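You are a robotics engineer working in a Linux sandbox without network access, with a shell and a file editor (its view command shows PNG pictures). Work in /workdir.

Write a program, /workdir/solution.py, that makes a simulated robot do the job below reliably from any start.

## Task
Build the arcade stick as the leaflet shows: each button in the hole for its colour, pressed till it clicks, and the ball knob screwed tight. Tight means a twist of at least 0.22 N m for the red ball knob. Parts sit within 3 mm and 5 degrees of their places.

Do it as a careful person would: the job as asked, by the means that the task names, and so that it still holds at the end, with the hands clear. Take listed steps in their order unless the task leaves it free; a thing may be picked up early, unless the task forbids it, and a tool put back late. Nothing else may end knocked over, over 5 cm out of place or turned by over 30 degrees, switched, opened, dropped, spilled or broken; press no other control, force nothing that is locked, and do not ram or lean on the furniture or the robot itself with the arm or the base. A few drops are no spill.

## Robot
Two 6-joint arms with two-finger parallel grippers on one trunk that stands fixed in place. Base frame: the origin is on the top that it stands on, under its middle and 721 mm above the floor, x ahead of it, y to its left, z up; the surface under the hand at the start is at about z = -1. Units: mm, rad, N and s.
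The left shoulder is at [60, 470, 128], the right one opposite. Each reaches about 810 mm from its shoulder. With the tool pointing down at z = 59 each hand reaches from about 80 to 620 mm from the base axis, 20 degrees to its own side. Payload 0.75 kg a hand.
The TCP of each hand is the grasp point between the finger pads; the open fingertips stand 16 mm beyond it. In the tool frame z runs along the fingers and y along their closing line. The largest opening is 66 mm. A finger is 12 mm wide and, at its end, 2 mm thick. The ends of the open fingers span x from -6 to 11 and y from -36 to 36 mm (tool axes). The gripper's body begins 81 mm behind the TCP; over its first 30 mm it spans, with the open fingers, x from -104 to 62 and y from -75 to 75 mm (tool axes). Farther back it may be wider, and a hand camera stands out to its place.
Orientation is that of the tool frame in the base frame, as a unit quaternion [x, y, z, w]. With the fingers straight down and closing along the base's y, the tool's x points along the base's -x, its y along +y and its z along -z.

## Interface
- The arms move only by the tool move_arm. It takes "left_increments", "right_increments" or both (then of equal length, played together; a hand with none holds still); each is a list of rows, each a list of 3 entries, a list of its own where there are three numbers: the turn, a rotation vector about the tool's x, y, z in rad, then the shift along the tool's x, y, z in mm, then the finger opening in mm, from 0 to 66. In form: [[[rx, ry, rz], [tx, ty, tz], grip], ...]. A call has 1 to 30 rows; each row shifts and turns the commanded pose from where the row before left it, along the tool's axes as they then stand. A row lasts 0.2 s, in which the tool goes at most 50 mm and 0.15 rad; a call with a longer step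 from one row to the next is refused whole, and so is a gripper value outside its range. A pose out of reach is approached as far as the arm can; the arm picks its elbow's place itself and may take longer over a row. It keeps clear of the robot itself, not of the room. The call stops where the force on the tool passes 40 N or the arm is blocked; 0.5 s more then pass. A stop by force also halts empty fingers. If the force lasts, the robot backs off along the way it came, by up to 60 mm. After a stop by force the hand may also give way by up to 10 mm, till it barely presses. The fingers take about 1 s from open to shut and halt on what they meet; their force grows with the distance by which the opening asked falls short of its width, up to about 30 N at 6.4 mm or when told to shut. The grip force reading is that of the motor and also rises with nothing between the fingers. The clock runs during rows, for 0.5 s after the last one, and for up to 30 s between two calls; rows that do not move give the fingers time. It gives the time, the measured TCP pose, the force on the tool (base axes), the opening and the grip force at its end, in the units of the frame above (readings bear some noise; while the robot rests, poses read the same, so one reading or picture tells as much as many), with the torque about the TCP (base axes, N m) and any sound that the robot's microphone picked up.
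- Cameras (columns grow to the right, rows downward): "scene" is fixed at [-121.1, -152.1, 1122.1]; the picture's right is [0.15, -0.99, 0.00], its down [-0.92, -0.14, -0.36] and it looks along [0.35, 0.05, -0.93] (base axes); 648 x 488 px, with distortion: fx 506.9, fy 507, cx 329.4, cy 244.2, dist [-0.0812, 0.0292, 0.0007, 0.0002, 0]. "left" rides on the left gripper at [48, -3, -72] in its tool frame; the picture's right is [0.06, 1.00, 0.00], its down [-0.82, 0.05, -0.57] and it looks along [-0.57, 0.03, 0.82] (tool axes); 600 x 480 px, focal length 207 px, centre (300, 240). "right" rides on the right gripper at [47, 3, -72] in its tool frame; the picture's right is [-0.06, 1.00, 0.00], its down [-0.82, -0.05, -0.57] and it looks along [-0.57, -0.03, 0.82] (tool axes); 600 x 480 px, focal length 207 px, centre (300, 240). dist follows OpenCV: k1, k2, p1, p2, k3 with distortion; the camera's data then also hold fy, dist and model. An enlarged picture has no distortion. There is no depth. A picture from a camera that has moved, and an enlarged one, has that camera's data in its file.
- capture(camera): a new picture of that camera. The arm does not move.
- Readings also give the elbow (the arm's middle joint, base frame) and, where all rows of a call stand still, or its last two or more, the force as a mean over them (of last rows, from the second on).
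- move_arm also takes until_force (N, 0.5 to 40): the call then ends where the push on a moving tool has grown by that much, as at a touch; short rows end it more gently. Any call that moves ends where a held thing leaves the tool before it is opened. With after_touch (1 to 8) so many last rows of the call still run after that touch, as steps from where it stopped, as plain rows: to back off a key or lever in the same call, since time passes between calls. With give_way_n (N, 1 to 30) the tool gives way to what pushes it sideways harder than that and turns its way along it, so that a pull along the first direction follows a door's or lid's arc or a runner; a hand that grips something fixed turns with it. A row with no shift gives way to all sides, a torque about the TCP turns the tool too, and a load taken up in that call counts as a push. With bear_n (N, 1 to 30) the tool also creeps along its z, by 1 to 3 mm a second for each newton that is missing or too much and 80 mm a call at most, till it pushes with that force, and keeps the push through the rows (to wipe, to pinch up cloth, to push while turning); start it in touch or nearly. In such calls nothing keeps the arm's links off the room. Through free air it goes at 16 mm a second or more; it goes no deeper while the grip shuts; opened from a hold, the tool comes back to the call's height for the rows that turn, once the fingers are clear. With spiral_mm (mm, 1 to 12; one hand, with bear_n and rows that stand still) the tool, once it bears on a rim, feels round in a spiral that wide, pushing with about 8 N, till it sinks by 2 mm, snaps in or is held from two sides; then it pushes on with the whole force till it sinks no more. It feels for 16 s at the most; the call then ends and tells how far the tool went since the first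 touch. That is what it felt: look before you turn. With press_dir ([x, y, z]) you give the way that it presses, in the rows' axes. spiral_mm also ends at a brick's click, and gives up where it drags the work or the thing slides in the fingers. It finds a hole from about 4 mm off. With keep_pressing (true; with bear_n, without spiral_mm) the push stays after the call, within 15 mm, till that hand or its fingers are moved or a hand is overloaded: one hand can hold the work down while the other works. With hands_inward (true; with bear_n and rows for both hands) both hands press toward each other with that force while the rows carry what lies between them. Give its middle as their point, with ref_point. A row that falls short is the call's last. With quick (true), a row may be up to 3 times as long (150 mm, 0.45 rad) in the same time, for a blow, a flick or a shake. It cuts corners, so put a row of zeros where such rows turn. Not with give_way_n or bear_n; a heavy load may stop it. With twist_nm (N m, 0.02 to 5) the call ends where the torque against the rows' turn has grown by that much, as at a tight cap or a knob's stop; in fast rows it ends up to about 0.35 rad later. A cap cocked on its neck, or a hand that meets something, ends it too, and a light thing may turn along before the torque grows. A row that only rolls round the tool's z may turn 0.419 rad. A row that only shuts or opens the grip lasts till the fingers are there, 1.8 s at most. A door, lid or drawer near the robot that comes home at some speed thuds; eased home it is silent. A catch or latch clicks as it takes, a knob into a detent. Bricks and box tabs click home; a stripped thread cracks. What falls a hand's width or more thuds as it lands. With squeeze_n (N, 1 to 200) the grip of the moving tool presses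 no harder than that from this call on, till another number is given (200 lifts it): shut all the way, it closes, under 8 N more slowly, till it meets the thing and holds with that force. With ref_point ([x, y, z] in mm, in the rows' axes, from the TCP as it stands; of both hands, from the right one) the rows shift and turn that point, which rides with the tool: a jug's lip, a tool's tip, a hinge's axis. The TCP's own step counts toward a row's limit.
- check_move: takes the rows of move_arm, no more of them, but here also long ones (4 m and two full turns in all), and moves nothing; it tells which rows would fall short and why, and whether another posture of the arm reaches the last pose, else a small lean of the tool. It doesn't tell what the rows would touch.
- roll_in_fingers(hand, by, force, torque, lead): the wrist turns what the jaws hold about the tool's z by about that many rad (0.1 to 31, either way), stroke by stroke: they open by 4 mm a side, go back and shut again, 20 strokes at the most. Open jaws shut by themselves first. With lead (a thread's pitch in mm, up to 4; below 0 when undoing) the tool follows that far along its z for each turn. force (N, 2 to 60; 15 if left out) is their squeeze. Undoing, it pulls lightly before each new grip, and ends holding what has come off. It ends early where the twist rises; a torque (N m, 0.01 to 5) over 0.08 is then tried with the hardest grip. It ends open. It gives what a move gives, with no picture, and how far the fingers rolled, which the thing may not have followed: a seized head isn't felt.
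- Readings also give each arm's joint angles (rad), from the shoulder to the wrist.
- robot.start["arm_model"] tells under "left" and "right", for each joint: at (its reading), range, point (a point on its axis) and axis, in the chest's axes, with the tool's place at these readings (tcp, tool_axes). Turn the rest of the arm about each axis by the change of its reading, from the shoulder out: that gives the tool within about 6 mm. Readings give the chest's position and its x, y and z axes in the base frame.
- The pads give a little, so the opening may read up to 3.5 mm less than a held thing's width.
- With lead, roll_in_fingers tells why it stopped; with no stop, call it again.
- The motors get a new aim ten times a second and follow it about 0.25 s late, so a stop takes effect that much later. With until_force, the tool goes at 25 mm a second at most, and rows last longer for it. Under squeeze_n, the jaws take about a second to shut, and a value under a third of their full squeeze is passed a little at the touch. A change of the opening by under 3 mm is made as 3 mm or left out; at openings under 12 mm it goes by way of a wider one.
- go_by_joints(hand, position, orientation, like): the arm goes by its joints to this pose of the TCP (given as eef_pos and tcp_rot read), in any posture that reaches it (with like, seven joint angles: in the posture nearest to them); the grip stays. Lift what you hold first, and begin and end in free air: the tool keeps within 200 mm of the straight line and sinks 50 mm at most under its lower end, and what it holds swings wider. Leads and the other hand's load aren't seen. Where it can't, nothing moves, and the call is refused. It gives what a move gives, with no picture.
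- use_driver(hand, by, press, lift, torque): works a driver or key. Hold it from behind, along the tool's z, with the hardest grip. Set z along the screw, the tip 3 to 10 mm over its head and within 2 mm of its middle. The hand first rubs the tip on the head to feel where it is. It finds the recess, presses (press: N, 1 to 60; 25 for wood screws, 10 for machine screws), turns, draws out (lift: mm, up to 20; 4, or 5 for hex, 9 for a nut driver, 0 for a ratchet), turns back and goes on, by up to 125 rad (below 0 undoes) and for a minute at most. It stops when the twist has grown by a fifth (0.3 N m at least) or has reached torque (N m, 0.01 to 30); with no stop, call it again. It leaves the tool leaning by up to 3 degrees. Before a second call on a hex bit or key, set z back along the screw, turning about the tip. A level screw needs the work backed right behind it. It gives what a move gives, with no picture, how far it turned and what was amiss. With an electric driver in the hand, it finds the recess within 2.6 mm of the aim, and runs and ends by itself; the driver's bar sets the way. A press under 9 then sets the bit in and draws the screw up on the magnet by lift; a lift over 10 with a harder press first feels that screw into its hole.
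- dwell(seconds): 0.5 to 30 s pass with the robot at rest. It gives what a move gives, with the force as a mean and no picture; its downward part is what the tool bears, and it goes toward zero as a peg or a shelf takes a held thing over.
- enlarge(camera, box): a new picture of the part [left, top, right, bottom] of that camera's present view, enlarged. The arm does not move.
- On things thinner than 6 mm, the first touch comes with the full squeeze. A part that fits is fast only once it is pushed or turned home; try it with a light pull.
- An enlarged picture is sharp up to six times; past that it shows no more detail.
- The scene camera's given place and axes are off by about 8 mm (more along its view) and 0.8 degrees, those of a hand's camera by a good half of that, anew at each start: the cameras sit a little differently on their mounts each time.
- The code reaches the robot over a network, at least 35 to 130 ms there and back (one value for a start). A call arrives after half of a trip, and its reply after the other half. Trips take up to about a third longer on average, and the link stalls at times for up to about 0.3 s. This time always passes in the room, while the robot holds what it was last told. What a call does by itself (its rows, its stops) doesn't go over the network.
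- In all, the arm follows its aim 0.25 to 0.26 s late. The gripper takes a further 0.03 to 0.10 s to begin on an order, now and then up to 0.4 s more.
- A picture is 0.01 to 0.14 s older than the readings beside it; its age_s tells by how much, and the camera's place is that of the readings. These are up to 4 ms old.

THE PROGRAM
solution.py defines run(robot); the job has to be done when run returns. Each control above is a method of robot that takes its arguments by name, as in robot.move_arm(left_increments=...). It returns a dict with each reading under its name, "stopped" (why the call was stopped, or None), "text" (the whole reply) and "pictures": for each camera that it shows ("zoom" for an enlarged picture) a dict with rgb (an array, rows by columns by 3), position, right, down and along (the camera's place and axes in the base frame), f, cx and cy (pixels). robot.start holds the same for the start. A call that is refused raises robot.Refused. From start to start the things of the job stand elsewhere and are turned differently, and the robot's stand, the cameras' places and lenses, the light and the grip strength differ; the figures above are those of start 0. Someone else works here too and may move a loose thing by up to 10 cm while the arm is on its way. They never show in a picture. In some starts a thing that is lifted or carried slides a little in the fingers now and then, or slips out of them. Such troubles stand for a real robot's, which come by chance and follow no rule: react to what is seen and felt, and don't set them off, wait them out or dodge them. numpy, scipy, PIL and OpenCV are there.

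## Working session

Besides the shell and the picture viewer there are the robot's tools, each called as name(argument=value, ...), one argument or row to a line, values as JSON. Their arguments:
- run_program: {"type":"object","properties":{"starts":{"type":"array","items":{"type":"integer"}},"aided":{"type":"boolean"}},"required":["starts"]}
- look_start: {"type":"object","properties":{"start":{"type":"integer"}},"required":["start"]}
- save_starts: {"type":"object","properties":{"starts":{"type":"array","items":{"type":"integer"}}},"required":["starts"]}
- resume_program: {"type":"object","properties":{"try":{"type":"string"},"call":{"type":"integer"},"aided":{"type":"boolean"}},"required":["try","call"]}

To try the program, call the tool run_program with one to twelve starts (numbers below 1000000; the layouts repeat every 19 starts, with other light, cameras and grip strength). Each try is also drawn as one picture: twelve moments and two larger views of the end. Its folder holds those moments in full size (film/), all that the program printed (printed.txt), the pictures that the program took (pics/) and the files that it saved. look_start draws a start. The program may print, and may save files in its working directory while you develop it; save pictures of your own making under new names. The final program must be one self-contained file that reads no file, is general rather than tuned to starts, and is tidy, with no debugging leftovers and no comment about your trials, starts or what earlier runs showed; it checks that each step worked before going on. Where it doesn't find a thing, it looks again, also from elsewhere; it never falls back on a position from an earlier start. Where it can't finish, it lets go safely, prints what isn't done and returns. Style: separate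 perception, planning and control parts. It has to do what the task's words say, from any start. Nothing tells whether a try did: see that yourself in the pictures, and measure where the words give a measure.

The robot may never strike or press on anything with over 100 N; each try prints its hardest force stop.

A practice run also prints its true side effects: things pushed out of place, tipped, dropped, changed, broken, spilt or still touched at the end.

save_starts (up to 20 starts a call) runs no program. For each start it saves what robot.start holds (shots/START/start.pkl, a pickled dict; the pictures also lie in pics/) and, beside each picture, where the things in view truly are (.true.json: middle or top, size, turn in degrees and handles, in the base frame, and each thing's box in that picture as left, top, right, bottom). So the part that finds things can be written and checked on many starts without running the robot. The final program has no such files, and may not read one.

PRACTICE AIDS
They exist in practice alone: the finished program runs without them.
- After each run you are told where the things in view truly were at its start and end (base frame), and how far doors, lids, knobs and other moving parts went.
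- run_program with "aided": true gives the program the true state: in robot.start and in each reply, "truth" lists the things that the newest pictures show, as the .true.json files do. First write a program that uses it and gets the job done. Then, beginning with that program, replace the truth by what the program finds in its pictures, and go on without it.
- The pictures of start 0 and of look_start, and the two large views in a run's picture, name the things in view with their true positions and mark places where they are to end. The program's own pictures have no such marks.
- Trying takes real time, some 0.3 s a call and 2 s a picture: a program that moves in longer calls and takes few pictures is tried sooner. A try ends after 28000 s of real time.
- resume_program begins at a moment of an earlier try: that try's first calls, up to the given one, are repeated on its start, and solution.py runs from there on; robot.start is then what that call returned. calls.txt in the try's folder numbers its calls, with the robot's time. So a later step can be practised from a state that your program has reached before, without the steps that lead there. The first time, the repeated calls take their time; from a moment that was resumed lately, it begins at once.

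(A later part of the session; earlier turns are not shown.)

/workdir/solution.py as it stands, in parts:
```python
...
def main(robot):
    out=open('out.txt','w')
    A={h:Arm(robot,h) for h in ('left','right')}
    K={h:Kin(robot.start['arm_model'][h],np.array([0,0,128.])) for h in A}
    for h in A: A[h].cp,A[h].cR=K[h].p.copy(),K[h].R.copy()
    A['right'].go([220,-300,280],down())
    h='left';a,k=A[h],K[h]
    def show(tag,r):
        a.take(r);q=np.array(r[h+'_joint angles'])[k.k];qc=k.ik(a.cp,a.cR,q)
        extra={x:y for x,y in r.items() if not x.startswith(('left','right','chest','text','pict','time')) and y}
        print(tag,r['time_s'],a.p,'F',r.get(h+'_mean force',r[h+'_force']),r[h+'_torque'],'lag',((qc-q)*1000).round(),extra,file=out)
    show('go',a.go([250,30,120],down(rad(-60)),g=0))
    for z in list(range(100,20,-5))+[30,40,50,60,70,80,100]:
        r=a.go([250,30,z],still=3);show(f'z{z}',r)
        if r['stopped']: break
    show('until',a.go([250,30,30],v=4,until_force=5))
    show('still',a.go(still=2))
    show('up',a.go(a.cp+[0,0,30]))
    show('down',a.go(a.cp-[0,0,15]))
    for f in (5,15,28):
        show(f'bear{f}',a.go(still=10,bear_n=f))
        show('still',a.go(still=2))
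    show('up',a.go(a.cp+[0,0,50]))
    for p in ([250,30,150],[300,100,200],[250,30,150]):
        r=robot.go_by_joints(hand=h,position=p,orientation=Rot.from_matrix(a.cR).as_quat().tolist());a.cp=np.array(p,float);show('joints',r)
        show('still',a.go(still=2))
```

View /workdir/dev/t.png

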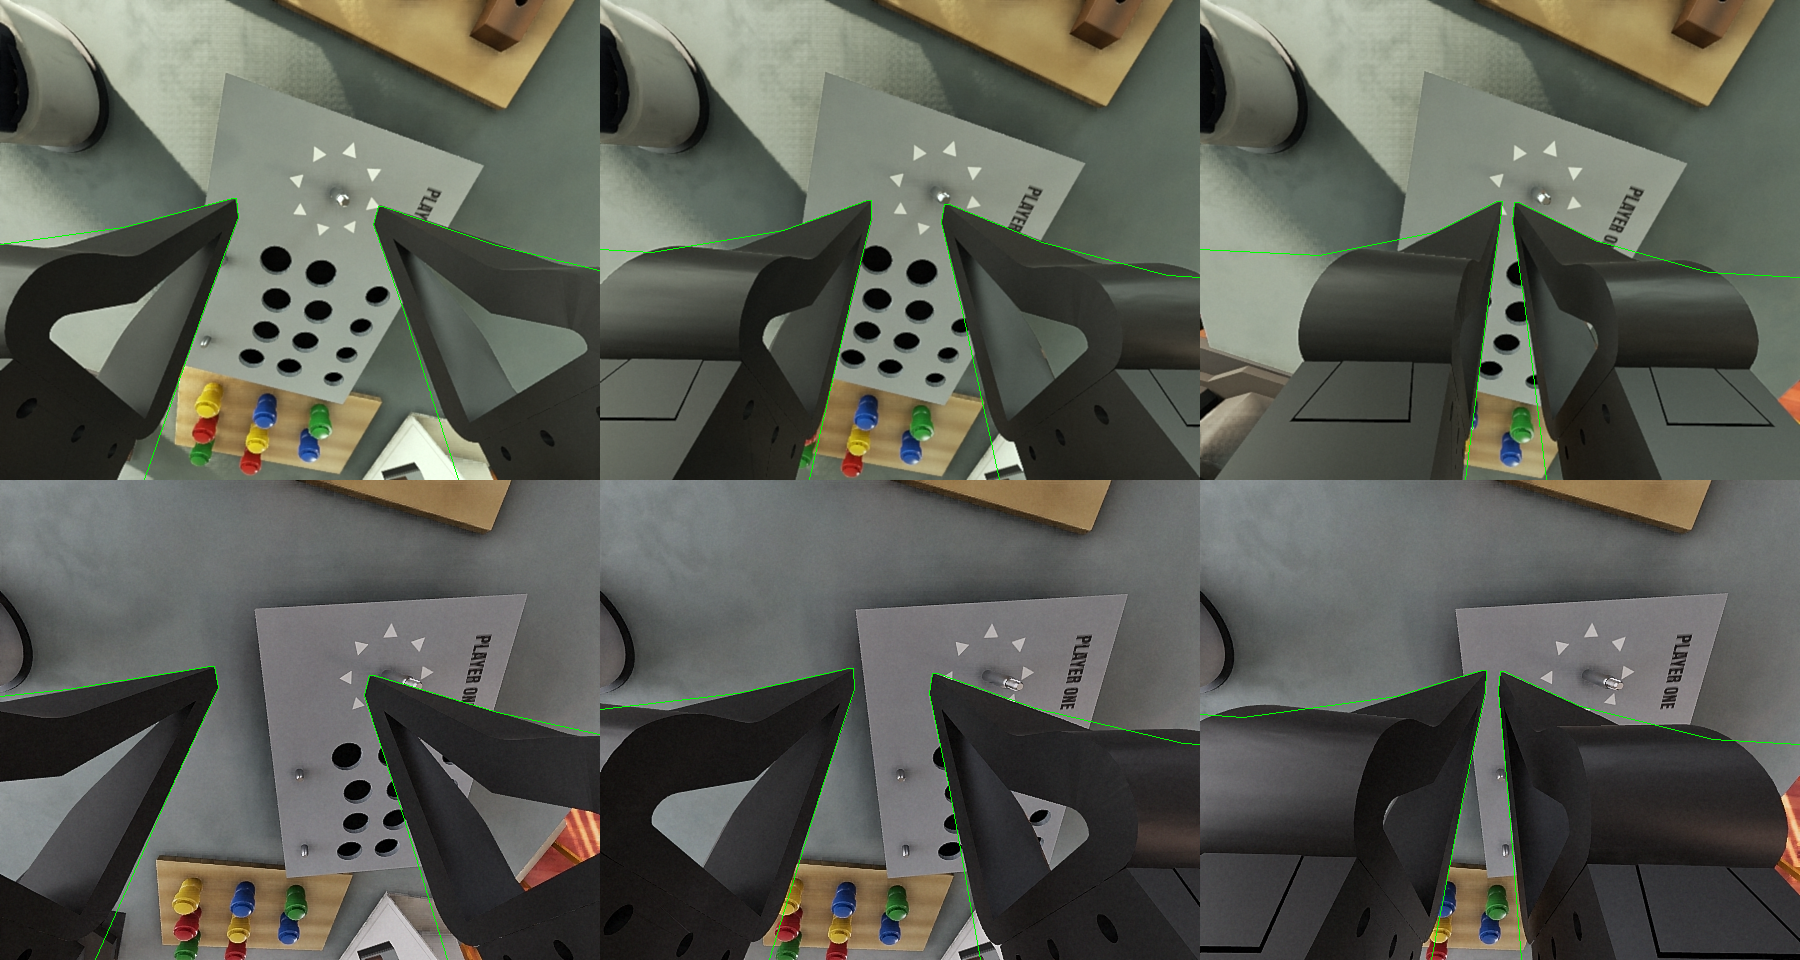

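```bash
cd /workdir/dev && cat > src/00_head.py <<'E'
"""Builds the arcade stick: twelve buttons, wrist rest, dust washer, sleeve and ball knob.

The file has five parts: geometry, the kit and the hand as models, perception, planning
and control; the job at its end ties them together. Units are mm, rad, N and s.
"""
import itertools
from dataclasses import dataclass, field

import cv2
import numpy as np
from scipy.optimize import least_squares
from scipy.spatial.transform import Rotation

inverse = np.linalg.inv
norm = np.linalg.norm
UP = np.array([0.0, 0.0, 1.0])


# ======================================================================================
# Geometry
# ======================================================================================

def rotation(vector):
    return cv2.Rodrigues(np.array(vector, float))[0]


def frame(shift=(0, 0, 0), turn=(0, 0, 0)):
    """A 4 x 4 pose from a shift and a rotation vector or matrix."""
    pose = np.eye(4)
    pose[:3, :3] = turn if np.ndim(turn) == 2 else rotation(turn)
    pose[:3, 3] = shift
    return pose


def six(pose):
    """Shift and rotation vector of a pose."""
    return np.r_[pose[:3, 3], Rotation.from_matrix(pose[:3, :3]).as_rotvec()]


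def carry(pose, points):
    return np.asarray(points, float) @ pose[:3, :3].T + pose[:3, 3]


def raised(pose, height):
    return frame(height * UP) @ pose


def at_height(pose, height):
    return raised(pose, height - pose[2, 3])


def unit(vectors):
    return vectors / (norm(vectors, axis=-1, keepdims=True) + 1e-12)


def wrapped(angle):
    return (angle + np.pi) % (2 * np.pi) - np.pi


def bearing(vector):
    return np.arctan2(vector[1], vector[0])


def tilt(pose):
    return np.arccos(np.clip(pose[2, 2], -1, 1))


def apart(first, second):
    """Level distance between two poses."""
    return norm(first[:2, 3] - second[:2, 3])


def between(first, second, share):
    turn = six(inverse(first) @ second)[3:]
    return frame(first[:3, 3] + share * (second[:3, 3] - first[:3, 3]),
                 first[:3, :3] @ rotation(share * turn))


def pointing_down(position, heading, lean=0.0):
    """A tool pose; the camera looks along the heading, and a lean swings the fingers that way."""
    turn = rotation(heading * UP) @ rotation([0, -lean, 0]) @ np.diag([-1.0, 1.0, -1.0])
    return frame(position, turn)


class Chain:
    """Kinematics of one arm."""

    JOINTS = [0, 1, 3, 4, 5, 6]

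    def __init__(self, model, chest):
        self.home = np.array(model["at"])[self.JOINTS]
        self.limits = np.array(model["range"])[self.JOINTS]
        self.points = np.array(model["point"])[self.JOINTS] + chest
        self.axes = unit(np.array(model["axis"])[self.JOINTS])
        self.tool = frame(np.array(model["tcp"]) + chest,
                          Rotation.from_matrix(np.array(model["tool_axes"]).T).as_matrix())
        self.shoulder = self.points[1]

    def solve(self, joints):
        """The tool's pose and the Jacobian at these joint angles."""
        link, axes, points = np.eye(4), np.empty((6, 3)), np.empty((6, 3))
        for i, (axis, point) in enumerate(zip(self.axes, self.points)):
            axes[i], points[i] = link[:3, :3] @ axis, carry(link, point)
            turn = rotation(axis * (joints[i] - self.home[i]))
            link = link @ frame(point - turn @ point, turn)
        tool = link @ self.tool
        return tool, np.vstack([np.cross(axes, tool[:3, 3] - points).T, axes.T])

    def pose_at(self, joints):
        return self.solve(joints)[0]

    def joints_for(self, goal, guess):
        """Joint angles for a tool pose, elbow up and inside the limits, or None."""
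        low, high = self.limits[:, 0] + 0.08, self.limits[:, 1] - 0.08
        low[2], low[4] = 0.25, 0.2
        joints = np.array(guess, float)
        for _ in range(25):
            tool, jacobian = self.solve(joints)
            error = np.r_[goal[:3, 3] - tool[:3, 3], six(goal @ inverse(tool))[3:]]
            if norm(error[:3]) < 0.005 and norm(error[3:]) < 2e-5:
                return joints
            step = np.linalg.solve(jacobian, error)
            joints = np.clip(joints + step / max(1.0, abs(step).max() / 0.5), low, high)
        return None
E
cat > src/10_model.py <<'E'


# ======================================================================================
# Models of the kit and of the hand
# ======================================================================================
# The kit is drawn here at its nominal size; its true size is measured at each start.

DARK = np.array([-1.0, -1.0, -1.0]) / 3
SMALL_HOLES = [(u, 74) for u in (-12, 28, 68, 108)]
LARGE_HOLES = [(u, v - row) for row in (0, 44)
               for u, v in ((-18, 14), (24, 26), (66, 26), (108, 20))]
HOLES = [(place, 11.75) for place in SMALL_HOLES] + [(place, 14.75) for place in LARGE_HOLES]
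PLATE_HALF = (145.0, 100.0)
PLATE_THICKNESS = 4.8
CASE_HEIGHT = 48.0
BOARD_THICKNESS = 8.0
SHAFT = (-92, 0)
SHAFT_HEIGHT = 45.0
PINS = [(-5, -75), (95, -75)]
PIN_HEIGHT = 12.0
ARROWS = [carry(frame((*SHAFT, 0), k * np.pi / 4 * UP), [(29, -5.5, 0), (38.8, 0, 0), (29, 5.5, 0)])
          for k in range(8)]

# One finger in the tool frame, y counted outward from its pad, as its camera sees it.
FINGER_OUTLINE = np.array([(16.4, 19.6, -24), (8.7, 1.9, 16), (8.7, 0, 16), (-1.1, 0, 16),
                           (-16.1, 4, -24), (-35, 8, -70), (-60, 200, -70), (21, 200, -38),
                           (21, 40, -38)])
FINGERTIP = np.array([3.8, 0.0, 16.0])
WIDEST = 66.0


@dataclass
class Edges:
    """Points on outlines, their tangents, the way out, and the colour that falls going out."""

    points: np.ndarray
    tangents: np.ndarray
    outward: np.ndarray
    tint: np.ndarray

    @classmethod
    def of(cls, *columns):
        return cls(*(np.array(column, float).reshape(-1, 3)
                     for column in np.broadcast_arrays(*columns)))

    @classmethod
    def joined(cls, pieces):
        return cls(*(np.vstack(column) for column in zip(*(vars(p).values() for p in pieces))))

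    @classmethod
    def line(cls, start, end, outward, tint, count, trim=0.04):
        shares = np.linspace(trim, 1 - trim, count)[:, None]
        return cls.of(start + shares * (end - start), end - start, outward, tint)

    @classmethod
    def bore(cls, centre, radius, eye, depth=0.0, count=32):
        """The dark opening of a hole; a wall of the given depth shows on its far side."""
        angles = np.linspace(0, 2 * np.pi, count, endpoint=False)
        outward = np.c_[np.cos(angles), np.sin(angles), 0 * angles]
        points = centre + radius * outward
        points[((eye - points) * outward).sum(1) < 0, 2] -= depth
        return cls.of(points, np.cross(UP, outward), outward, DARK)

    def only(self, chosen):
        return Edges(*(column[chosen] for column in vars(self).values()))


def finger_outlines(opening):
    return [(FINGER_OUTLINE + (0, opening / 2, 0)) * (1, side, 1) for side in (-1, 1)]


class FingerShape:
    """Both fingers, in the tool frame."""

    @staticmethod
    def edges(eye, view):
        pieces = []
        for side, corners in zip((-1, 1), finger_outlines(view.opening)):
            pieces += [Edges.line(corners[0], corners[1], (1, 0, 0), DARK, 30, 0.07),
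                       Edges.line(corners[2], corners[3], (0, -side, 1), DARK, 12, 0.15),
                       Edges.line(corners[3], corners[4], (0, -side, 0), DARK, 30)]
        return Edges.joined(pieces)


class CaseShape:
    """The top plate; its frame lies in the middle of the upper face."""

    def __init__(self, scale):
        self.scale = scale

    def edges(self, eye, view):
        depth = PLATE_THICKNESS * self.scale
        pieces = [Edges.bore(np.r_[place, 0] * self.scale, radius * self.scale, eye, depth)
                  for place, radius in HOLES]
        for corners in np.array(ARROWS) * self.scale:
            for start, end in zip(corners, np.roll(corners, -1, 0)):
                pieces.append(Edges.line(start, end, np.cross(end - start, UP), -DARK, 4, 0.27))
        corners = np.array([(1, -1, 0), (1, 1, 0), (-1, 1, 0), (-1, -1, 0)]) * (*PLATE_HALF, 0)
        for start, end in zip(corners * self.scale, np.roll(corners, -1, 0) * self.scale):
            outward = np.cross(end - start, UP)
            drop = depth * UP * ((eye - start) @ outward > 0)
            pieces.append(Edges.line(start - drop, end - drop, outward, -DARK, 40))
        return Edges.joined(pieces)


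class RoundShape:
    """A turned part, given by (radius, height) from its foot up."""

    def __init__(self, profile, tint, bore=0.0):
        self.profile = np.array(profile, float)
        self.tint, self.bore = np.array(tint, float), bore
        self.radius, self.height = self.profile.max(0)

    def scaled(self, scale):
        return RoundShape(self.profile * scale, self.tint, self.bore * scale)

    def hull(self):
        angles = np.linspace(0, 2 * np.pi, 24, endpoint=False)
        return np.vstack([np.c_[r * np.cos(angles), r * np.sin(angles), z + 0 * angles]
                          for r, z in self.profile])

    def edges(self, eye, view):
        rings = np.vstack([(0, 0), self.profile, (0, self.height)])
        normals = unit(np.diff(rings, axis=0)[:, ::-1] * (1, -1))
        pieces = [self._rim(rings[i + 1], normals[i], normals[i + 1], eye)
                  for i in range(len(self.profile))]
        pieces += [self._flank(rings[i], rings[i + 1], normals[i], eye, side)
                   for i in range(1, len(self.profile)) for side in (-1, 1)]
        edges = Edges.joined(piece for piece in pieces if piece)
        edges = edges.only(self._against_background(edges.points, eye))
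        if self.bore and unit(eye)[2] > 0.5:
            edges = Edges.joined([edges, Edges.bore(self.height * UP, self.bore, eye, count=24)])
        return edges

    def _rim(self, ring, below, above, eye):
        angles = np.linspace(0, 2 * np.pi, 64, endpoint=False)
        radial = np.c_[np.cos(angles), np.sin(angles), 0 * angles]
        points, below, above = (r * radial + z * UP for r, z in (ring, below, above))
        turning = ((eye - points) * below).sum(1) * ((eye - points) * above).sum(1) < 0
        return Edges.of(points, np.cross(UP, radial), below + above, self.tint).only(turning)

    def _flank(self, lower, upper, normal, eye, side):
        reach = normal[0] * norm(eye[:2])
        offset = normal[0] * lower[0] - normal[1] * (eye[2] - lower[1])
        if abs(offset) >= abs(reach):
            return None
        angle = bearing(eye) + side * np.arccos(offset / reach)
        radial = np.array([np.cos(angle), np.sin(angle), 0])
        start, end, outward = (r * radial + z * UP for r, z in (lower, upper, normal))
        count = round(norm(np.cross(end - start, unit(eye - start))) / 1.2)
        return Edges.line(start, end, outward, self.tint, count, 0.5 / max(count, 1))

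    def _against_background(self, points, eye):
        rays = points[:, None] + np.arange(-40, 40, 0.8)[:, None] * unit(eye - points)[:, None]
        solid = np.interp(rays[..., 2], self.profile[:, 1], self.profile[:, 0])
        inside = ((norm(rays[..., :2], axis=-1) < solid - 0.1)
                  & (abs(rays[..., 2] - self.height / 2) < self.height / 2 - 0.1))
        return ~inside.any(1)


class BarShape:
    """The wrist rest: a bar along x with two holes."""

    def __init__(self, size, tint, spacing, bore):
        self.size, self.tint = np.array(size, float), np.array(tint, float)
        self.spacing, self.bore = spacing, bore
        self.radius, self.height = self.size[1] / 2, self.size[2]

    def scaled(self, scale):
        return BarShape(self.size * scale, self.tint, self.spacing * scale, self.bore * scale)

    def hull(self):
        return np.array(list(itertools.product((-0.5, 0.5), (-0.5, 0.5), (0, 1)))) * self.size

    def edges(self, eye, view):
        middle = self.height / 2 * UP
        faces = np.vstack([np.eye(3), -np.eye(3)])
        facing = ((eye - middle - faces * self.size / 2) * faces).sum(1) > 0
        pieces = [Edges.bore(np.array([side * self.spacing / 2, 0, self.height]), self.bore, eye,
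                             count=24) for side in (-1, 1)]
        for front, back in itertools.product(faces[facing], faces[~facing]):
            half = np.cross(front, back) * self.size / 2
            centre = middle + (front + back) * self.size / 2
            pieces.append(Edges.line(centre - half, centre + half, front + back, self.tint,
                                     int(norm(half) / 1.5)))
        return Edges.joined(pieces)
E
cat > src/20_percept.py <<'E'


# ======================================================================================
# Perception
# ======================================================================================

def camera_pose(picture):
    axes = np.c_[picture["right"], picture["down"], picture["along"]]
    return frame(picture["position"], Rotation.from_matrix(axes).as_matrix())


class View:
    """A hand camera's picture in linear light, with what the arm read when it was taken."""

    def __init__(self, picture, pose, joints, opening, balance):
        self.light = ((picture["rgb"] / 255.0) ** 2.2 * balance).astype(np.float32)
        self.focal = picture["f"]
        self.centre = np.array([picture["cx"], picture["cy"]]) - 0.5
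        self.pose, self.joints, self.opening = pose, joints, opening
        self.clear = np.zeros(self.light.shape[:2], np.uint8)
        self.clear[3:-3, 3:-3] = 1

    def pixels(self, points):
        local = carry(inverse(self.pose), points)
        return self.centre + self.focal * local[..., :2] / np.maximum(local[..., 2:], 1.0)

    def on_level(self, pixels, height):
        """Where the rays through these pixels meet a level plane."""
        rays = np.c_[(pixels - self.centre) / self.focal, np.ones(len(pixels))]
        rays = rays @ self.pose[:3, :3].T
        return self.pose[:3, 3] + rays * (height - self.pose[2, 3]) / rays[:, 2:]

    def hide(self, points, convex=True):
        """Marks what lies behind the outline of these points as not seen."""
        outline = np.clip(self.pixels(points), -5000, 5000).round().astype(np.int32)
        outline = cv2.convexHull(outline) if convex else outline
        self.clear = self.clear.copy()
        cv2.fillPoly(self.clear, [outline], 0)
        cv2.polylines(self.clear, [outline], True, 0, 3 + int(self.focal / 100))


def sample(image, pixels):
    """Reads an image at a two-dimensional array of pixels."""
    pixels = np.clip(pixels, -5000, 5000).astype(np.float32)
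    return cv2.remap(image, pixels, None, cv2.INTER_LINEAR, borderMode=cv2.BORDER_REPLICATE)


@dataclass
class Fit:
    """A pose from matching a shape's outline, with how many of its points showed and fitted."""

    pose: np.ndarray
    shown: int
    matched: int
    information: np.ndarray

    @property
    def support(self):
        return self.matched / max(self.shown, 1)


def find_edges(view, shape, pose, reach):
    """Looks across each outline point for its edge in the picture, up to reach mm away.

    Gives the points (shape's frame), the planes through the camera in which their edges lie,
    the size of a pixel at them, and the number of points in sight.
    """
    to_camera = inverse(view.pose) @ pose
    eye = inverse(to_camera)[:3, 3]
    edges = shape.edges(eye, view)
    depth = carry(to_camera, edges.points)[:, 2]
    pixels = view.pixels(carry(pose, edges.points))
    shown = (depth > 15) & (sample(view.clear, pixels[None])[0] > 0)
    if not shown.any():
        return np.empty((0, 3)), np.empty((0, 4)), np.empty(0), 0
    edges, pixels, grain = edges.only(shown), pixels[shown], depth[shown] / view.focal

    normals = np.cross(edges.tangents, edges.points - eye)
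    normals *= np.sign((normals * edges.outward).sum(1, keepdims=True))
    across = unit((normals @ to_camera[:3, :3].T)[:, :2])
    along = across[:, ::-1] * (1, -1)
    span = np.maximum(reach / grain, 1.5)[:, None]
    width = int(min(span.max(), 80) + 3)
    steps = np.arange(-width, width + 0.1, 0.5)
    probes = pixels[:, None] + steps[:, None] * across[:, None]
    colours = sum(sample(view.light, probes + k * along[:, None]) for k in (-1, 0, 1)) / 3
    likeness = (colours * edges.tint[:, None]).sum(-1)
    fall = cv2.filter2D(likeness, -1, np.array([[0.5, 1, 1, 0, -1, -1, -0.5]]) / 2.5)
    contrast = fall / (cv2.blur(colours.mean(-1), (7, 1)) + 0.01)

    peaks = (fall >= np.roll(fall, 1, 1)) & (fall > np.roll(fall, -1, 1)) & (contrast > 0.12)
    peaks &= (abs(steps) <= np.minimum(span, width - 1)) & (sample(view.clear, probes) > 0)
    merit = peaks * np.sqrt(abs(fall * contrast)) * np.exp(-0.5 * (steps / span) ** 2)
    rows = np.flatnonzero(merit.any(1))
    best = merit[rows].argmax(1)
    before, top, after = (fall[rows, best + k] for k in (-1, 0, 1))
    shift = steps[best] + 0.25 * (before - after) / (before - 2 * top + after)

    found = (pixels[rows] + shift[:, None] * across[rows] - view.centre) / view.focal
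    planes = unit(np.c_[across[rows], -(across[rows] * found).sum(1)]) @ view.pose[:3, :3].T
    return edges.points[rows], np.c_[planes, -planes @ view.pose[:3, 3]], grain[rows], shown.sum()


def fit_outline(views, shape, guess, doubt, reaches=(4, 2, 1), pivot=(0, 0, 0)):
    """Moves a shape onto its edges in the views.

    doubt gives the guess's uncertainty along and about the shape's own axes, at the pivot.
    """
    origin, back = guess @ frame(pivot), frame(-np.array(pivot, float))
    prior = np.diag(1 / np.maximum(doubt, 1e-6) ** 2)
    pose, information, shown, matched = origin, prior, 0, 0
    for reach in reaches:
        found = [find_edges(view, shape, pose @ back, reach) for view in views]
        points, planes, grain = (np.concatenate([f[k] for f in found]) for k in range(3))
        shown, points = sum(f[3] for f in found), carry(back, points)
        noise = np.hypot(0.3 * grain, 0.1)
        for slack in (reach / 2, reach / 4, reach / 8, reach / 8):
            normals = planes[:, :3] @ pose[:3, :3]
            gaps = (carry(pose, points) * planes[:, :3]).sum(1) + planes[:, 3]
            weights = 1 / (3 * noise) ** 2 / (1 + gaps ** 2 / (noise ** 2 + slack ** 2)) ** 1.5
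            jacobian = np.c_[normals, np.cross(points, normals)]
            information = (jacobian.T * weights) @ jacobian + prior
            step = -np.linalg.solve(information, jacobian.T @ (weights * gaps)
                                    + prior @ six(inverse(origin) @ pose))
            pose = pose @ frame(step[:3], step[3:])
            matched = int((abs(gaps) < 2.5 * noise).sum())
    return Fit(pose @ back, shown, matched, information)


def top_view(view, height, step):
    """The picture laid flat on a level plane: each cell's place, colour and visibility."""
    xs, ys = np.meshgrid(np.arange(20, 680, step), np.arange(-560, 560, step))
    places = np.dstack([xs, ys, np.full(xs.shape, height)])
    pixels = view.pixels(places)
    steep = unit(view.pose[:3, 3] - places)[..., 2] > 0.5
    return places, sample(view.light, pixels), (sample(view.clear, pixels) > 0) & steep


def spots(mask, places, least, most):
    """Middles of the compact patches whose area in square mm lies between two bounds."""
    step = places[0, 1, 0] - places[0, 0, 0]
    _, _, stats, middles = cv2.connectedComponentsWithStats(mask.astype(np.uint8))
    area = stats[:, 4] * step ** 2
    good = (area > least) & (area < most) & (stats[:, 4] > 0.3 * stats[:, 2:4].max(1) ** 2)
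    return (middles[good] * step + places[0, 0, :2]) @ (1, 1j)


def case_guesses(view, height, scale, leeway):
    """Matches dark spots to the holes and bright ones to the arrows round the shaft.

    Gives, best first, the matched places on the case and where they lie on the plane.
    """
    places, colours, seen = top_view(view, height, 1.5)
    bright, pale = colours.max(-1), colours.min(-1)
    around = cv2.morphologyEx(bright, cv2.MORPH_CLOSE, np.ones((29, 29)))
    beneath = cv2.morphologyEx(pale, cv2.MORPH_OPEN, np.ones((11, 11)))
    found = [spots(seen & (bright < 0.15 * around), places, 140, 1100),
             spots(seen & (pale > 1.6 * beneath + 0.02), places, 15, 130)]
    drawn = [np.array([place for place, _ in HOLES]) @ (scale, scale * 1j),
             np.mean(ARROWS, 1)[:, :2] @ (scale, scale * 1j)]
    pairs = [[(4, 6), (8, 10), (5, 7), (9, 11), (4, 9), (6, 11), (0, 5), (3, 6)],
             [(k, (k + 3) % 8) for k in range(8)]]
    maps = [(p, (q - p) / (model[j] - model[i]), model[i])
            for marks, model, chosen in zip(found, drawn, pairs) for i, j in chosen
            for p, q in itertools.permutations(marks, 2)
            if abs(abs(q - p) / abs(model[j] - model[i]) - 1) < leeway]
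    model, marks = np.concatenate(drawn), np.concatenate(found)
    unlike = np.not_equal.outer(np.arange(len(model)) < len(HOLES),
                                np.arange(len(marks)) < len(found[0]))
    guesses = {}
    for origin, turn, anchor in maps:
        misses = abs((origin + turn * (model - anchor))[:, None] - marks) + 100 * unlike
        allowed = 3 + leeway / 4 * abs(model - anchor)
        hit = misses.min(1) < allowed
        if hit.sum() >= 5:
            nearest = misses.argmin(1)[hit]
            merit = (1 - 0.5 * misses.min(1) / allowed)[hit].sum()
            guesses[hit.tobytes(), nearest.tobytes()] = (merit, model[hit], marks[nearest])
    return [guess[1:] for guess in sorted(guesses.values(), key=lambda guess: -guess[0])]


def find_case_freely(view):
    """The nominal case in a view whose own pose is only roughly known, or None."""
    fits = []
    for model, marks in case_guesses(view, CASE_HEIGHT - 5, 1.0, 0.28)[:3]:
        pixels = view.pixels(np.c_[marks.real, marks.imag, np.full(len(marks), CASE_HEIGHT - 5)])
        _, turn, shift = cv2.solvePnP(np.c_[model.real, model.imag, np.zeros(len(model))],
                                      (pixels - view.centre) / view.focal, np.eye(3), None,
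                                      flags=cv2.SOLVEPNP_SQPNP)
        guess = view.pose @ frame(shift.ravel(), turn.ravel())
        fits.append(fit_outline([view], CaseShape(1.0), guess, FREE, (8, 8, 4, 2, 1)))
    fits = [fit for fit in fits if fit.matched > 150 and fit.support > 0.6 and tilt(fit.pose) < 0.3]
    return max(fits, key=lambda fit: fit.matched, default=None)


def fit_fingers(views, mount):
    """The tool's pose in the camera's frame, from the fingers at several openings."""
    for view in views:
        view.pose = np.eye(4)
    doubt = (6, 6, 8, 0.02, 0.02, 0.02)
    guesses = [inverse(frame((x, y, 0)) @ mount) for x in (-6, 0, 6) for y in (-5, 5)]
    fits = [fit_outline(views, FingerShape, guess, doubt, (6, 4, 2, 1, 0.5), mount[:3, 3])
            for guess in guesses]
    return max(fits, key=lambda fit: fit.matched)


def plate_balance(view, case):
    """Channel gains that make the plate a neutral grey."""
    us, vs = np.meshgrid(np.linspace(-130, 130, 40), np.linspace(-90, 90, 30))
    pixels = view.pixels(carry(case, np.dstack([us, vs, 0 * us])))
    grey = np.median(sample(view.light, pixels)[sample(view.clear, pixels) > 0], axis=0)
    return grey.mean() / grey


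@dataclass
class Calibration:
    offsets: np.ndarray
    mount: np.ndarray
    case: np.ndarray
    scale: float
    misfit: np.ndarray


def calibrate(chain, fingers, sightings):
    """Finds the joints' zero errors, the camera's mount, and the case's place and size.

    sightings holds joint readings, the nominal case's pose in the camera, and a number that
    changes where the case has been moved.
    """
    units = np.array([1, 1, 1, 1e-3, 1e-3, 1e-3])
    stays = sorted({stay for _, _, stay in sightings})
    starts = {stay: chain.pose_at(joints) @ inverse(fingers.pose) @ seen
              for joints, seen, stay in sightings}
    pivot = frame(inverse(fingers.pose)[:3, 3])
    firmness = np.linalg.cholesky(fingers.information).T * units / 2

    def unpack(x):
        change = x[6:12] * units
        mount = inverse(fingers.pose @ pivot @ frame(change[:3], change[3:]) @ inverse(pivot))
        cases = {stay: frame((*(starts[stay][:2, 3] + own[:2]), CASE_HEIGHT + x[13]),
                             (bearing(starts[stay][:, 0]) + own[2] / 1000) * UP)
                 for stay, own in zip(stays, x[14:].reshape(-1, 3))}
        return x[:6] / 1000, mount, cases, 1 + x[12] / 1000

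    def misfits(x):
        offsets, mount, cases, scale = unpack(x)
        rows = []
        for joints, seen, stay in sightings:
            case = chain.pose_at(joints + offsets) @ mount @ frame(seen[:3, 3] * scale, seen[:3, :3])
            rows.append(six(inverse(cases[stay]) @ case) / (0.3, 0.3, 0.4, 2e-3, 2e-3, 1.5e-3))
        return np.array(rows)

    def residuals(x):
        return np.r_[misfits(x).ravel(), x[:6] / (5, 40, 40, 40, 40, 40), firmness @ x[6:12]]

    x = least_squares(residuals, np.zeros(14 + 3 * len(stays))).x
    x = least_squares(residuals, x, loss="soft_l1", f_scale=2).x
    offsets, mount, cases, scale = unpack(x)
    return Calibration(offsets, mount, cases[stays[-1]], scale, abs(misfits(x)).max(1))
E
sed -i 's/^def camera_pose/FREE = (30, 30, 30, 0.3, 0.3, 0.3)\n\n\ndef camera_pose/' src/20_percept.py
cat > src/40_control.py <<'E'


# ======================================================================================
# Control
# ======================================================================================

class Setback(Exception):
    """A step did not work; it may be tried again."""


class Arm:
    """One arm with its gripper and camera, moved in calibrated coordinates.

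    Each joint trails its command by a band that depends on the way it last turned. The arm
    keeps track of the command, learns these bands and leads the joints by them.
    """

    def __init__(self, robot, side):
        self.robot, self.side = robot, side
        self.outward = 1 if side == "left" else -1
        self.chain = Chain(robot.start["arm_model"][side], np.round(robot.start["chest position"]))
        self.offsets = np.zeros(6)
        self.balance = np.ones(3)
        self.command = self.chain.tool
        self.grip = min(WIDEST, robot.start[side + "_opening"])
        self.bands = np.array([[-2.5, -28, -9, -2, -4, -4], [2.5, 16, 5, 2, 4, 4]]) / 1000
        self._read(robot.start)
        self.mount = inverse(self.chain.tool) @ camera_pose(robot.start["pictures"][side])

    def _read(self, reply):
        self.reply = reply
        joints = np.array(reply[self.side + "_joint angles"])[Chain.JOINTS]
        tool, jacobian = self.chain.solve(joints)
        self.joints = joints + np.linalg.pinv(jacobian[:3]) @ (reply[self.side + "_eef_pos"]
                                                               - tool[:3, 3])
        self.opening = reply[self.side + "_opening"]
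        self.force = np.array(reply.get(self.side + "_mean force", reply[self.side + "_force"]))

    @property
    def pose(self):
        return self.chain.pose_at(self.joints + self.offsets)

    @property
    def lead(self):
        """How far each joint's command is ahead of the joint."""
        commanded = self.chain.joints_for(self.command, self.joints)
        return np.zeros(6) if commanded is None else commanded - self.joints

    def joints_for(self, pose, guess=None):
        joints = self.chain.joints_for(pose, (self.joints if guess is None else guess) + self.offsets)
        return None if joints is None else joints - self.offsets

    def look(self, box=None, fingers=False):
        """A new picture, enlarged if a box is given; the fingers are masked unless wanted."""
        if box is None:
            picture = self.robot.capture(camera=self.side)["pictures"][self.side]
        else:
            picture = self.robot.enlarge(camera=self.side, box=box)["pictures"]["zoom"]
        view = View(picture, self.pose @ self.mount, self.joints, self.opening, self.balance)
        if not fingers:
            for outline in finger_outlines(self.opening):
                view.hide(carry(self.pose, outline), convex=False)
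        return view

    def play(self, commands, pause=0, **options):
        """Sends commanded poses as rows; tells whether they ran without a stop."""
        poses = [self.command]
        for goal in commands:
            start, step = poses[-1], six(inverse(poses[-1]) @ goal)
            count = int(max(norm(step[:3]) / 48, norm(step[3:]) / 0.145)) + 1
            poses += [between(start, goal, (k + 1) / count) for k in range(count)]
        poses += poses[-1:] * pause
        for first in range(0, len(poses) - 1, 30):
            batch = poses[first:first + 31]
            steps = [six(inverse(a) @ b) for a, b in zip(batch, batch[1:])]
            rows = [[step[3:].round(7).tolist(), step[:3].round(5).tolist(), float(self.grip)]
                    for step in steps]
            self._read(self.robot.move_arm(**{self.side + "_increments": rows}, **options))
            self.command = batch[-1]
            if self.reply["stopped"]:
                return False
        return True

    def move(self, *goals, step=36.0, pause=0, grip=None):
        """Goes through the goals on straight lines, by at most step mm a row."""
        start, joints, lead, commands = self.pose, self.joints, self.lead, []
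        run = np.zeros(6)
        for goal in goals:
            way = six(inverse(start) @ goal)
            count = int(max(norm(way[:3]) / step, norm(way[3:]) / 0.12)) + 1
            for k in range(count):
                following = self.joints_for(between(start, goal, (k + 1) / count), joints)
                if following is None:
                    raise Setback(f"a pose is out of the {self.side} arm's reach")
                turn = following - joints
                run = np.where(run * turn > 0, run + turn, turn)
                lead = np.clip(lead + turn / 0.002 * np.ptp(self.bands, axis=0), *self.bands)
                joints = following
                commands.append(self.chain.pose_at(joints + lead))
            start = goal
        self.grip = self.grip if grip is None else grip
        if not self.play(commands, pause):
            raise Setback(f"the {self.side} arm was stopped on its way")
        self.run = run

    def open_to(self, opening, **options):
        self.grip = float(np.clip(opening, 0, WIDEST))
        self.play([], pause=2, **options)
E
cat > dbg.py <<'E'


# ---------------------------------------------------------------- development only
import pickle as _pickle, time as _time, traceback as _tb
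np.set_printoptions(precision=2, suppress=True, linewidth=220)
_OUT = [None]; _LOG = [None]
def D(*a):
    print(f'[{len(_LOG[0].calls)-1:4d} {_LOG[0].t:6.1f}]' if _LOG[0] else '', *a, file=_OUT[0], flush=True)
class _Log:
    def __init__(s, robot): s._r = robot; s.start = robot.start; s.Refused = robot.Refused; s.calls = [('start', {}, s.slim(robot.start))]; s.t = 0; s.views = {}; s.notes = []
    def slim(s, r):
        r = dict(r); r['pictures'] = {k: {a: b for a, b in v.items() if a != 'rgb'} for k, v in r.get('pictures', {}).items()}; return r
    def __getattr__(s, n):
        def f(**kw):
            r = getattr(s._r, n)(**kw); s.calls.append((n, kw, s.slim(r))); s.t = r.get('time_s', s.t); return r
        return f
    def save(s): _pickle.dump((s.calls, s.views, s.notes), open('log.pkl', 'wb'))
_look = Arm.look
def _look2(self, *a, **k):
    v = _look(self, *a, **k); v.id = len(_LOG[0].calls) - 1
    _LOG[0].views[v.id] = dict(side=self.side, pose=v.pose, joints=v.joints, opening=v.opening, balance=self.balance, tool=self.pose); return v
Arm.look = _look2
_run = run
def run(robot):
    _OUT[0] = open('out.txt', 'w'); r = _LOG[0] = _Log(robot); t = _time.time()
    try: _run(r)
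    except Exception: D(_tb.format_exc()); print(_tb.format_exc()[-1200:])
    finally: r.save(); print('calls', len(r.calls), 'sim', r.t, 'real', round(_time.time() - t), 'cpu', round(_time.process_time()))
E
cat > build.sh <<'E'
#!/bin/bash
# build.sh [experiment.py]  -> ../solution.py with logging ; build.sh final -> clean
cd /workdir/dev
cat src/*.py > lib.py
if [ "$1" = final ]; then cp lib.py ../solution.py; else cat lib.py $1 dbg.py > ../solution.py; fi
python3 -c "import ast;ast.parse(open('../solution.py').read())" && wc -l ../solution.py
E
cat > x1.py <<'E'

rad=np.radians
def park(arm):
    arm.move(at_height(arm.pose,max(arm.pose[2,3],200)),pointing_down((230,arm.outward*330,230),-arm.outward*rad(20)),grip=66)
def looking(arm,target,distance,heading,lean,ahead=rad(8)):
    """tool pose whose camera sees target at `ahead` from tool z"""
    T=pointing_down((0,0,0),heading,lean)
    ray=T[:3,:3]@[-np.sin(ahead),0,np.cos(ahead)]
    return frame(np.array(target)-distance*ray-T[:3,:3]@arm.mount[:3,3])@T
def setup(arm):
    o=arm.outward
    arm.move(looking(arm,(280,0,45),280,0,rad(0)),grip=66,pause=1)
    views=[]
    for g in (8,36,64):
        arm.open_to(g);views.append(arm.look([120,130,480,418],fingers=True))
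    arm.open_to(66)
    fingers=fit_fingers(views,arm.mount);D('fingers',fingers.shown,fingers.matched,six(arm.mount@fingers.pose)*[1,1,1,1e3,1e3,1e3])
    nominal=arm.mount;arm.mount=inverse(fingers.pose)
    v=arm.look();f=find_case_freely(v);D('case',f.shown,f.matched,six(f.pose))
    arm.balance=plate_balance(v,f.pose);D('balance',arm.balance)
    S=[(v.joints,inverse(v.pose)@f.pose,0)];c=carry(f.pose,(20,0,0));c[2]=45
    radial=bearing(c-arm.chain.shoulder)
    for d,h,l in ((290,radial,25),(200,radial,0),(200,radial+o*rad(60),15),(210,radial-o*rad(50),15),(190,radial,25),(330,radial+o*rad(10),40),(180,radial+o*rad(100),-5)):
        try: arm.move(looking(arm,c,d,h,rad(l)),pause=1)
        except Setback as e: D(e);continue
        v=arm.look();f=find_case_freely(v)
        if f: D('case',f.shown,f.matched,six(f.pose),'tool',arm.pose[:3,3]);S.append((v.joints,inverse(v.pose)@f.pose,0))
        else: D('no case')
    k=calibrate(arm.chain,fingers,S);arm.offsets,arm.mount=k.offsets,k.mount
    D('cal',k.offsets*1e3,six(nominal@inverse(k.mount))*[1,1,1,1e3,1e3,1e3],six(k.case),round(k.scale,4),k.misfit)
    _LOG[0].notes.append(('cal',arm.side,vars(k),S,vars(fingers)))
    return k
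E
cat > x1b.py <<'E'
def run(robot):
    A={h:Arm(robot,h) for h in('left','right')}
    park(A['right'])
    T=robot.start['truth'];rng=np.random.default_rng(1)
    for h,a in A.items():
        k=setup(a)
        things=[t for t in T if ('large' in t['name'])==(h=='right') and 'case' not in t['name']]
        c=np.mean([t['centre'] for t in things],0) if things else np.array([300,290*a.outward,20])
        hd=-a.outward*rad(60)
        a.move(looking(a,c,300,0,rad(-10),rad(3)),pause=1);a.look()
        names=['small white','small black','washer','sleeve','rest'] if h=='left' else ['large blue','large red']
        for n in names:
            tt=[t for t in things if n in t['name']]
            if not tt: continue
            t=min(tt,key=lambda t:abs(t['centre'][1])+t['centre'][0]);r=bearing(t['centre']-a.chain.shoulder)
            for hh,l,d in((r-.7,0,150),(r+.7,10,150),(r,30,160)):
                try:
                    g=looking(a,t['centre'],d,hh,rad(l),rad(18));a.move(g,pause=1)
                except Setback as e: D(e);continue
                a.look([225,120,375,240] if n!='rest' else [150,60,450,300])
        for p in (SHAFT,PINS[0] if h=='left' else PINS[1]):
            p=carry(k.case,np.r_[p,20]*k.scale);r=bearing(p-a.chain.shoulder)
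            for hh,l,d in((r-.5,25,170),(r+.5,25,170),(r,40,170)):
                try: g=looking(a,p,d,hh,rad(l),rad(18));a.move(at_height(a.pose,140),g,pause=1)
                except Setback as e: D(e);continue
                a.look([225,120,375,240]);a.look()
        for i in range(14):
            p=[rng.uniform(180,400),a.outward*rng.uniform(-40,330),130];g=pointing_down(p,-a.outward*rng.uniform(.3,1.4))
            if a.joints_for(raised(g,20)) is None: continue
            for tag,gg,st in(('far',raised(g,rng.choice([20,20,0])),36),('up',raised(g,25),36),('down',raised(g,-10),10),('fix',raised(g,-10),10),('fix',raised(g,-10),10),('dn5',raised(g,-15),3)):
                try:a.move(gg,step=st)
                except Setback as e: D(e);break
                D(h,tag,'err',a.pose[:3,3]-gg[:3,3],'dq',((a.joints-a.joints_for(gg))*1e3).round(1),'lead',(a.lead*1e3).round(1),'run',(a.run*1e3).round())
                _LOG[0].notes.append(('servo',h,tag,a.joints,a.lead,a.run,a.pose[:3,3]-gg[:3,3]))
        park(a)
    robot.capture(camera='scene')
E
cat x1.py x1b.py > x.py; chmod +x build.sh; ./build.sh x.py
```

```text
776 ../solution.py
```

run_program(
  starts=[3,7,12],
  aided=true,
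)

```text
start 3: the program ran to its end; ended at 2 s after 1 calls; force stops 0; side effects: none; picture: runs/008_start3/film.png
truly, at the start (base frame, mm): arcade stick case middle [285.0, -60.0, 43.0], turned -82.0 degrees; wrist rest middle [327.0, 250.0, 12.0], turned -86.0 degrees; dust washer middle [256.0, 195.0, 13.0], turned -86.0 degrees; shaft sleeve middle [252.0, 249.0, 19.0], turned -86.0 degrees; small white button middle [164.0, 214.0, 21.0], turned -86.0 degrees; small black button middle [157.0, 310.0, 21.0], turned -86.0 degrees; small black button middle [167.0, 166.0, 21.0], turned -86.0 degrees; small white button middle [161.0, 262.0, 21.0], turned -86.0 degrees; large red button middle [358.0, -408.0, 21.0], turned -79.0 degrees; large yellow button middle [255.0, -301.0, 21.0], turned -79.0 degrees; large blue button middle [426.0, -332.0, 21.0], turned -79.0 degrees; large green button middle [278.0, -423.0, 21.0], turned -79.0 degrees; large blue button middle [334.0, -286.0, 21.0], turned -79.0 degrees; large green button middle [414.0, -271.0, 21.0], turned -79.0 degrees; large red button middle [266.0, -362.0, 21.0], turned -79.0 degrees; large yellow button middle [346.0, -347.0, 21.0], turned -79.0 degrees
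truly, at the end (base frame, mm): arcade stick case middle [285.0, -60.0, 43.0], turned -82.0 degrees; wrist rest middle [327.0, 250.0, 12.0], turned -86.0 degrees; dust washer middle [256.0, 195.0, 13.0], turned -86.0 degrees; shaft sleeve middle [252.0, 249.0, 19.0], turned -86.0 degrees; small white button middle [164.0, 214.0, 21.0], turned -86.0 degrees; small black button middle [157.0, 310.0, 21.0], turned -86.0 degrees; small black button middle [167.0, 166.0, 21.0], turned -86.0 degrees; small white button middle [161.0, 262.0, 21.0], turned -86.0 degrees; large red button middle [358.0, -408.0, 21.0], turned -79.0 degrees; large yellow button middle [255.0, -301.0, 21.0], turned -79.0 degrees; large blue button middle [426.0, -332.0, 21.0], turned -79.0 degrees; large green button middle [278.0, -423.0, 21.0], turned -79.0 degrees; large blue button middle [334.0, -286.0, 21.0], turned -79.0 degrees; large green button middle [414.0, -271.0, 21.0], turned -79.0 degrees; large red button middle [266.0, -362.0, 21.0], turned -79.0 degrees; large yellow button middle [346.0, -347.0, 21.0], turned -79.0 degrees
Traceback (most recent call last):
  File "solution.py", line 774, in run
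    try: _run(r)
         ~~~~^^^
  File "solution.py", line 718, in run
    k=setup(a)
  File "solution.py", line 692, in setup
    arm.move(looking(arm,(280,0,45),280,0,rad(0)),grip=66,pause=1)
    ~~~~~~~~^^^^^^^^^^^^^^^^^^^^^^^^^^^^^^^^^^^^^^^^^^^^^^^^^^^^^^
  File "solution.py", line 666, in move
    raise Setback(f"a pose is out of the {self.side} arm's reach")
<run_path>.Setback: a pose is out of the left arm's reach

calls 2 sim 1.6 real 1 cpu 0

start 7: the program ran to its end; ended at 2 s after 1 calls; force stops 0; side effects: none; picture: runs/008_start7/film.png
truly, at the start (base frame, mm): arcade stick case middle [298.0, 32.0, 42.0], turned -71.0 degrees; wrist rest middle [383.0, 313.0, 13.0], turned -85.0 degrees; dust washer middle [315.0, 259.0, 14.0], turned -85.0 degrees; shaft sleeve middle [311.0, 312.0, 20.0], turned -85.0 degrees; small white button middle [227.0, 276.0, 21.0], turned -85.0 degrees; small black button middle [219.0, 368.0, 21.0], turned -85.0 degrees; small black button middle [231.0, 230.0, 21.0], turned -85.0 degrees; small white button middle [223.0, 322.0, 21.0], turned -85.0 degrees; large red button middle [334.0, -351.0, 21.0], turned -85.0 degrees; large yellow button middle [249.0, -244.0, 21.0], turned -85.0 degrees; large blue button middle [405.0, -287.0, 21.0], turned -85.0 degrees; large green button middle [259.0, -358.0, 21.0], turned -85.0 degrees; large blue button middle [324.0, -237.0, 21.0], turned -85.0 degrees; large green button middle [400.0, -230.0, 21.0], turned -85.0 degrees; large red button middle [254.0, -301.0, 21.0], turned -85.0 degrees; large yellow button middle [329.0, -294.0, 21.0], turned -85.0 degrees
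truly, at the end (base frame, mm): arcade stick case middle [298.0, 32.0, 42.0], turned -71.0 degrees; wrist rest middle [383.0, 313.0, 13.0], turned -85.0 degrees; dust washer middle [315.0, 259.0, 14.0], turned -85.0 degrees; shaft sleeve middle [311.0, 312.0, 20.0], turned -85.0 degrees; small white button middle [227.0, 276.0, 21.0], turned -85.0 degrees; small black button middle [219.0, 368.0, 21.0], turned -85.0 degrees; small black button middle [231.0, 230.0, 21.0], turned -85.0 degrees; small white button middle [223.0, 322.0, 21.0], turned -85.0 degrees; large red button middle [334.0, -351.0, 21.0], turned -85.0 degrees; large yellow button middle [249.0, -244.0, 21.0], turned -85.0 degrees; large blue button middle [405.0, -287.0, 21.0], turned -85.0 degrees; large green button middle [259.0, -358.0, 21.0], turned -85.0 degrees; large blue button middle [324.0, -237.0, 21.0], turned -85.0 degrees; large green button middle [400.0, -230.0, 21.0], turned -85.0 degrees; large red button middle [254.0, -301.0, 21.0], turned -85.0 degrees; large yellow button middle [329.0, -294.0, 21.0], turned -85.0 degrees
Traceback (most recent call last):
  File "solution.py", line 774, in run
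    try: _run(r)
         ~~~~^^^
  File "solution.py", line 718, in run
    k=setup(a)
  File "solution.py", line 692, in setup
    arm.move(looking(arm,(280,0,45),280,0,rad(0)),grip=66,pause=1)
    ~~~~~~~~^^^^^^^^^^^^^^^^^^^^^^^^^^^^^^^^^^^^^^^^^^^^^^^^^^^^^^
  File "solution.py", line 666, in move
    raise Setback(f"a pose is out of the {self.side} arm's reach")
<run_path>.Setback: a pose is out of the left arm's reach

calls 2 sim 2.2 real 2 cpu 0

start 12: the program ran to its end; ended at 2 s after 1 calls; force stops 0; side effects: none; picture: runs/008_start12/film.png
truly, at the start (base frame, mm): arcade stick case middle [280.0, -25.0, 40.0], turned -80.0 degrees; wrist rest middle [397.0, 300.0, 10.0], turned -89.0 degrees; dust washer middle [325.0, 251.0, 11.0], turned -89.0 degrees; shaft sleeve middle [325.0, 304.0, 17.0], turned -89.0 degrees; small white button middle [238.0, 275.0, 19.0], turned -89.0 degrees; small black button middle [236.0, 367.0, 19.0], turned -89.0 degrees; small black button middle [239.0, 228.0, 19.0], turned -89.0 degrees; small white button middle [237.0, 321.0, 19.0], turned -89.0 degrees; large red button middle [312.0, -360.0, 19.0], turned -90.0 degrees; large yellow button middle [242.0, -246.0, 19.0], turned -90.0 degrees; large blue button middle [382.0, -303.0, 19.0], turned -90.0 degrees; large green button middle [242.0, -360.0, 19.0], turned -90.0 degrees; large blue button middle [312.0, -246.0, 19.0], turned -90.0 degrees; large green button middle [382.0, -246.0, 19.0], turned -90.0 degrees; large red button middle [242.0, -303.0, 19.0], turned -90.0 degrees; large yellow button middle [312.0, -303.0, 19.0], turned -90.0 degrees
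truly, at the end (base frame, mm): arcade stick case middle [280.0, -25.0, 40.0], turned -80.0 degrees; wrist rest middle [397.0, 300.0, 10.0], turned -89.0 degrees; dust washer middle [325.0, 251.0, 11.0], turned -89.0 degrees; shaft sleeve middle [325.0, 304.0, 17.0], turned -89.0 degrees; small white button middle [238.0, 275.0, 19.0], turned -89.0 degrees; small black button middle [236.0, 367.0, 19.0], turned -89.0 degrees; small black button middle [239.0, 228.0, 19.0], turned -89.0 degrees; small white button middle [237.0, 321.0, 19.0], turned -89.0 degrees; large red button middle [312.0, -360.0, 19.0], turned -90.0 degrees; large yellow button middle [242.0, -246.0, 19.0], turned -90.0 degrees; large blue button middle [382.0, -303.0, 19.0], turned -90.0 degrees; large green button middle [242.0, -360.0, 19.0], turned -90.0 degrees; large blue button middle [312.0, -246.0, 19.0], turned -90.0 degrees; large green button middle [382.0, -246.0, 19.0], turned -90.0 degrees; large red button middle [242.0, -303.0, 19.0], turned -90.0 degrees; large yellow button middle [312.0, -303.0, 19.0], turned -90.0 degrees
Traceback (most recent call last):
  File "solution.py", line 774, in run
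    try: _run(r)
         ~~~~^^^
  File "solution.py", line 718, in run
    k=setup(a)
  File "solution.py", line 692, in setup
    arm.move(looking(arm,(280,0,45),280,0,rad(0)),grip=66,pause=1)
    ~~~~~~~~^^^^^^^^^^^^^^^^^^^^^^^^^^^^^^^^^^^^^^^^^^^^^^^^^^^^^^
  File "solution.py", line 666, in move
    raise Setback(f"a pose is out of the {self.side} arm's reach")
<run_path>.Setback: a pose is out of the left arm's reach

calls 2 sim 1.8 real 1 cpu 0
```

```bash
cd /workdir/dev && python3 - <<'E'
s=open('x1.py').read()
s=s.replace("""    return frame(np.array(target)-distance*ray-T[:3,:3]@arm.mount[:3,3])@T
""","""    T=frame(-distance*ray-T[:3,:3]@arm.mount[:3,3])@T
    ax=unit(np.cross(np.array(target)-arm.chain.shoulder,UP))
    for sw in np.arange(0,1,.08):
        G=frame(target,sw*ax)@T;q=arm.joints_for(G)
        if q is not None and q[2]>.5: break
    return G
""")
open('x1.py','w').write(s)
E
cat x1.py x1b.py > x.py; ./build.sh x.py
```

```text
781 ../solution.py
```

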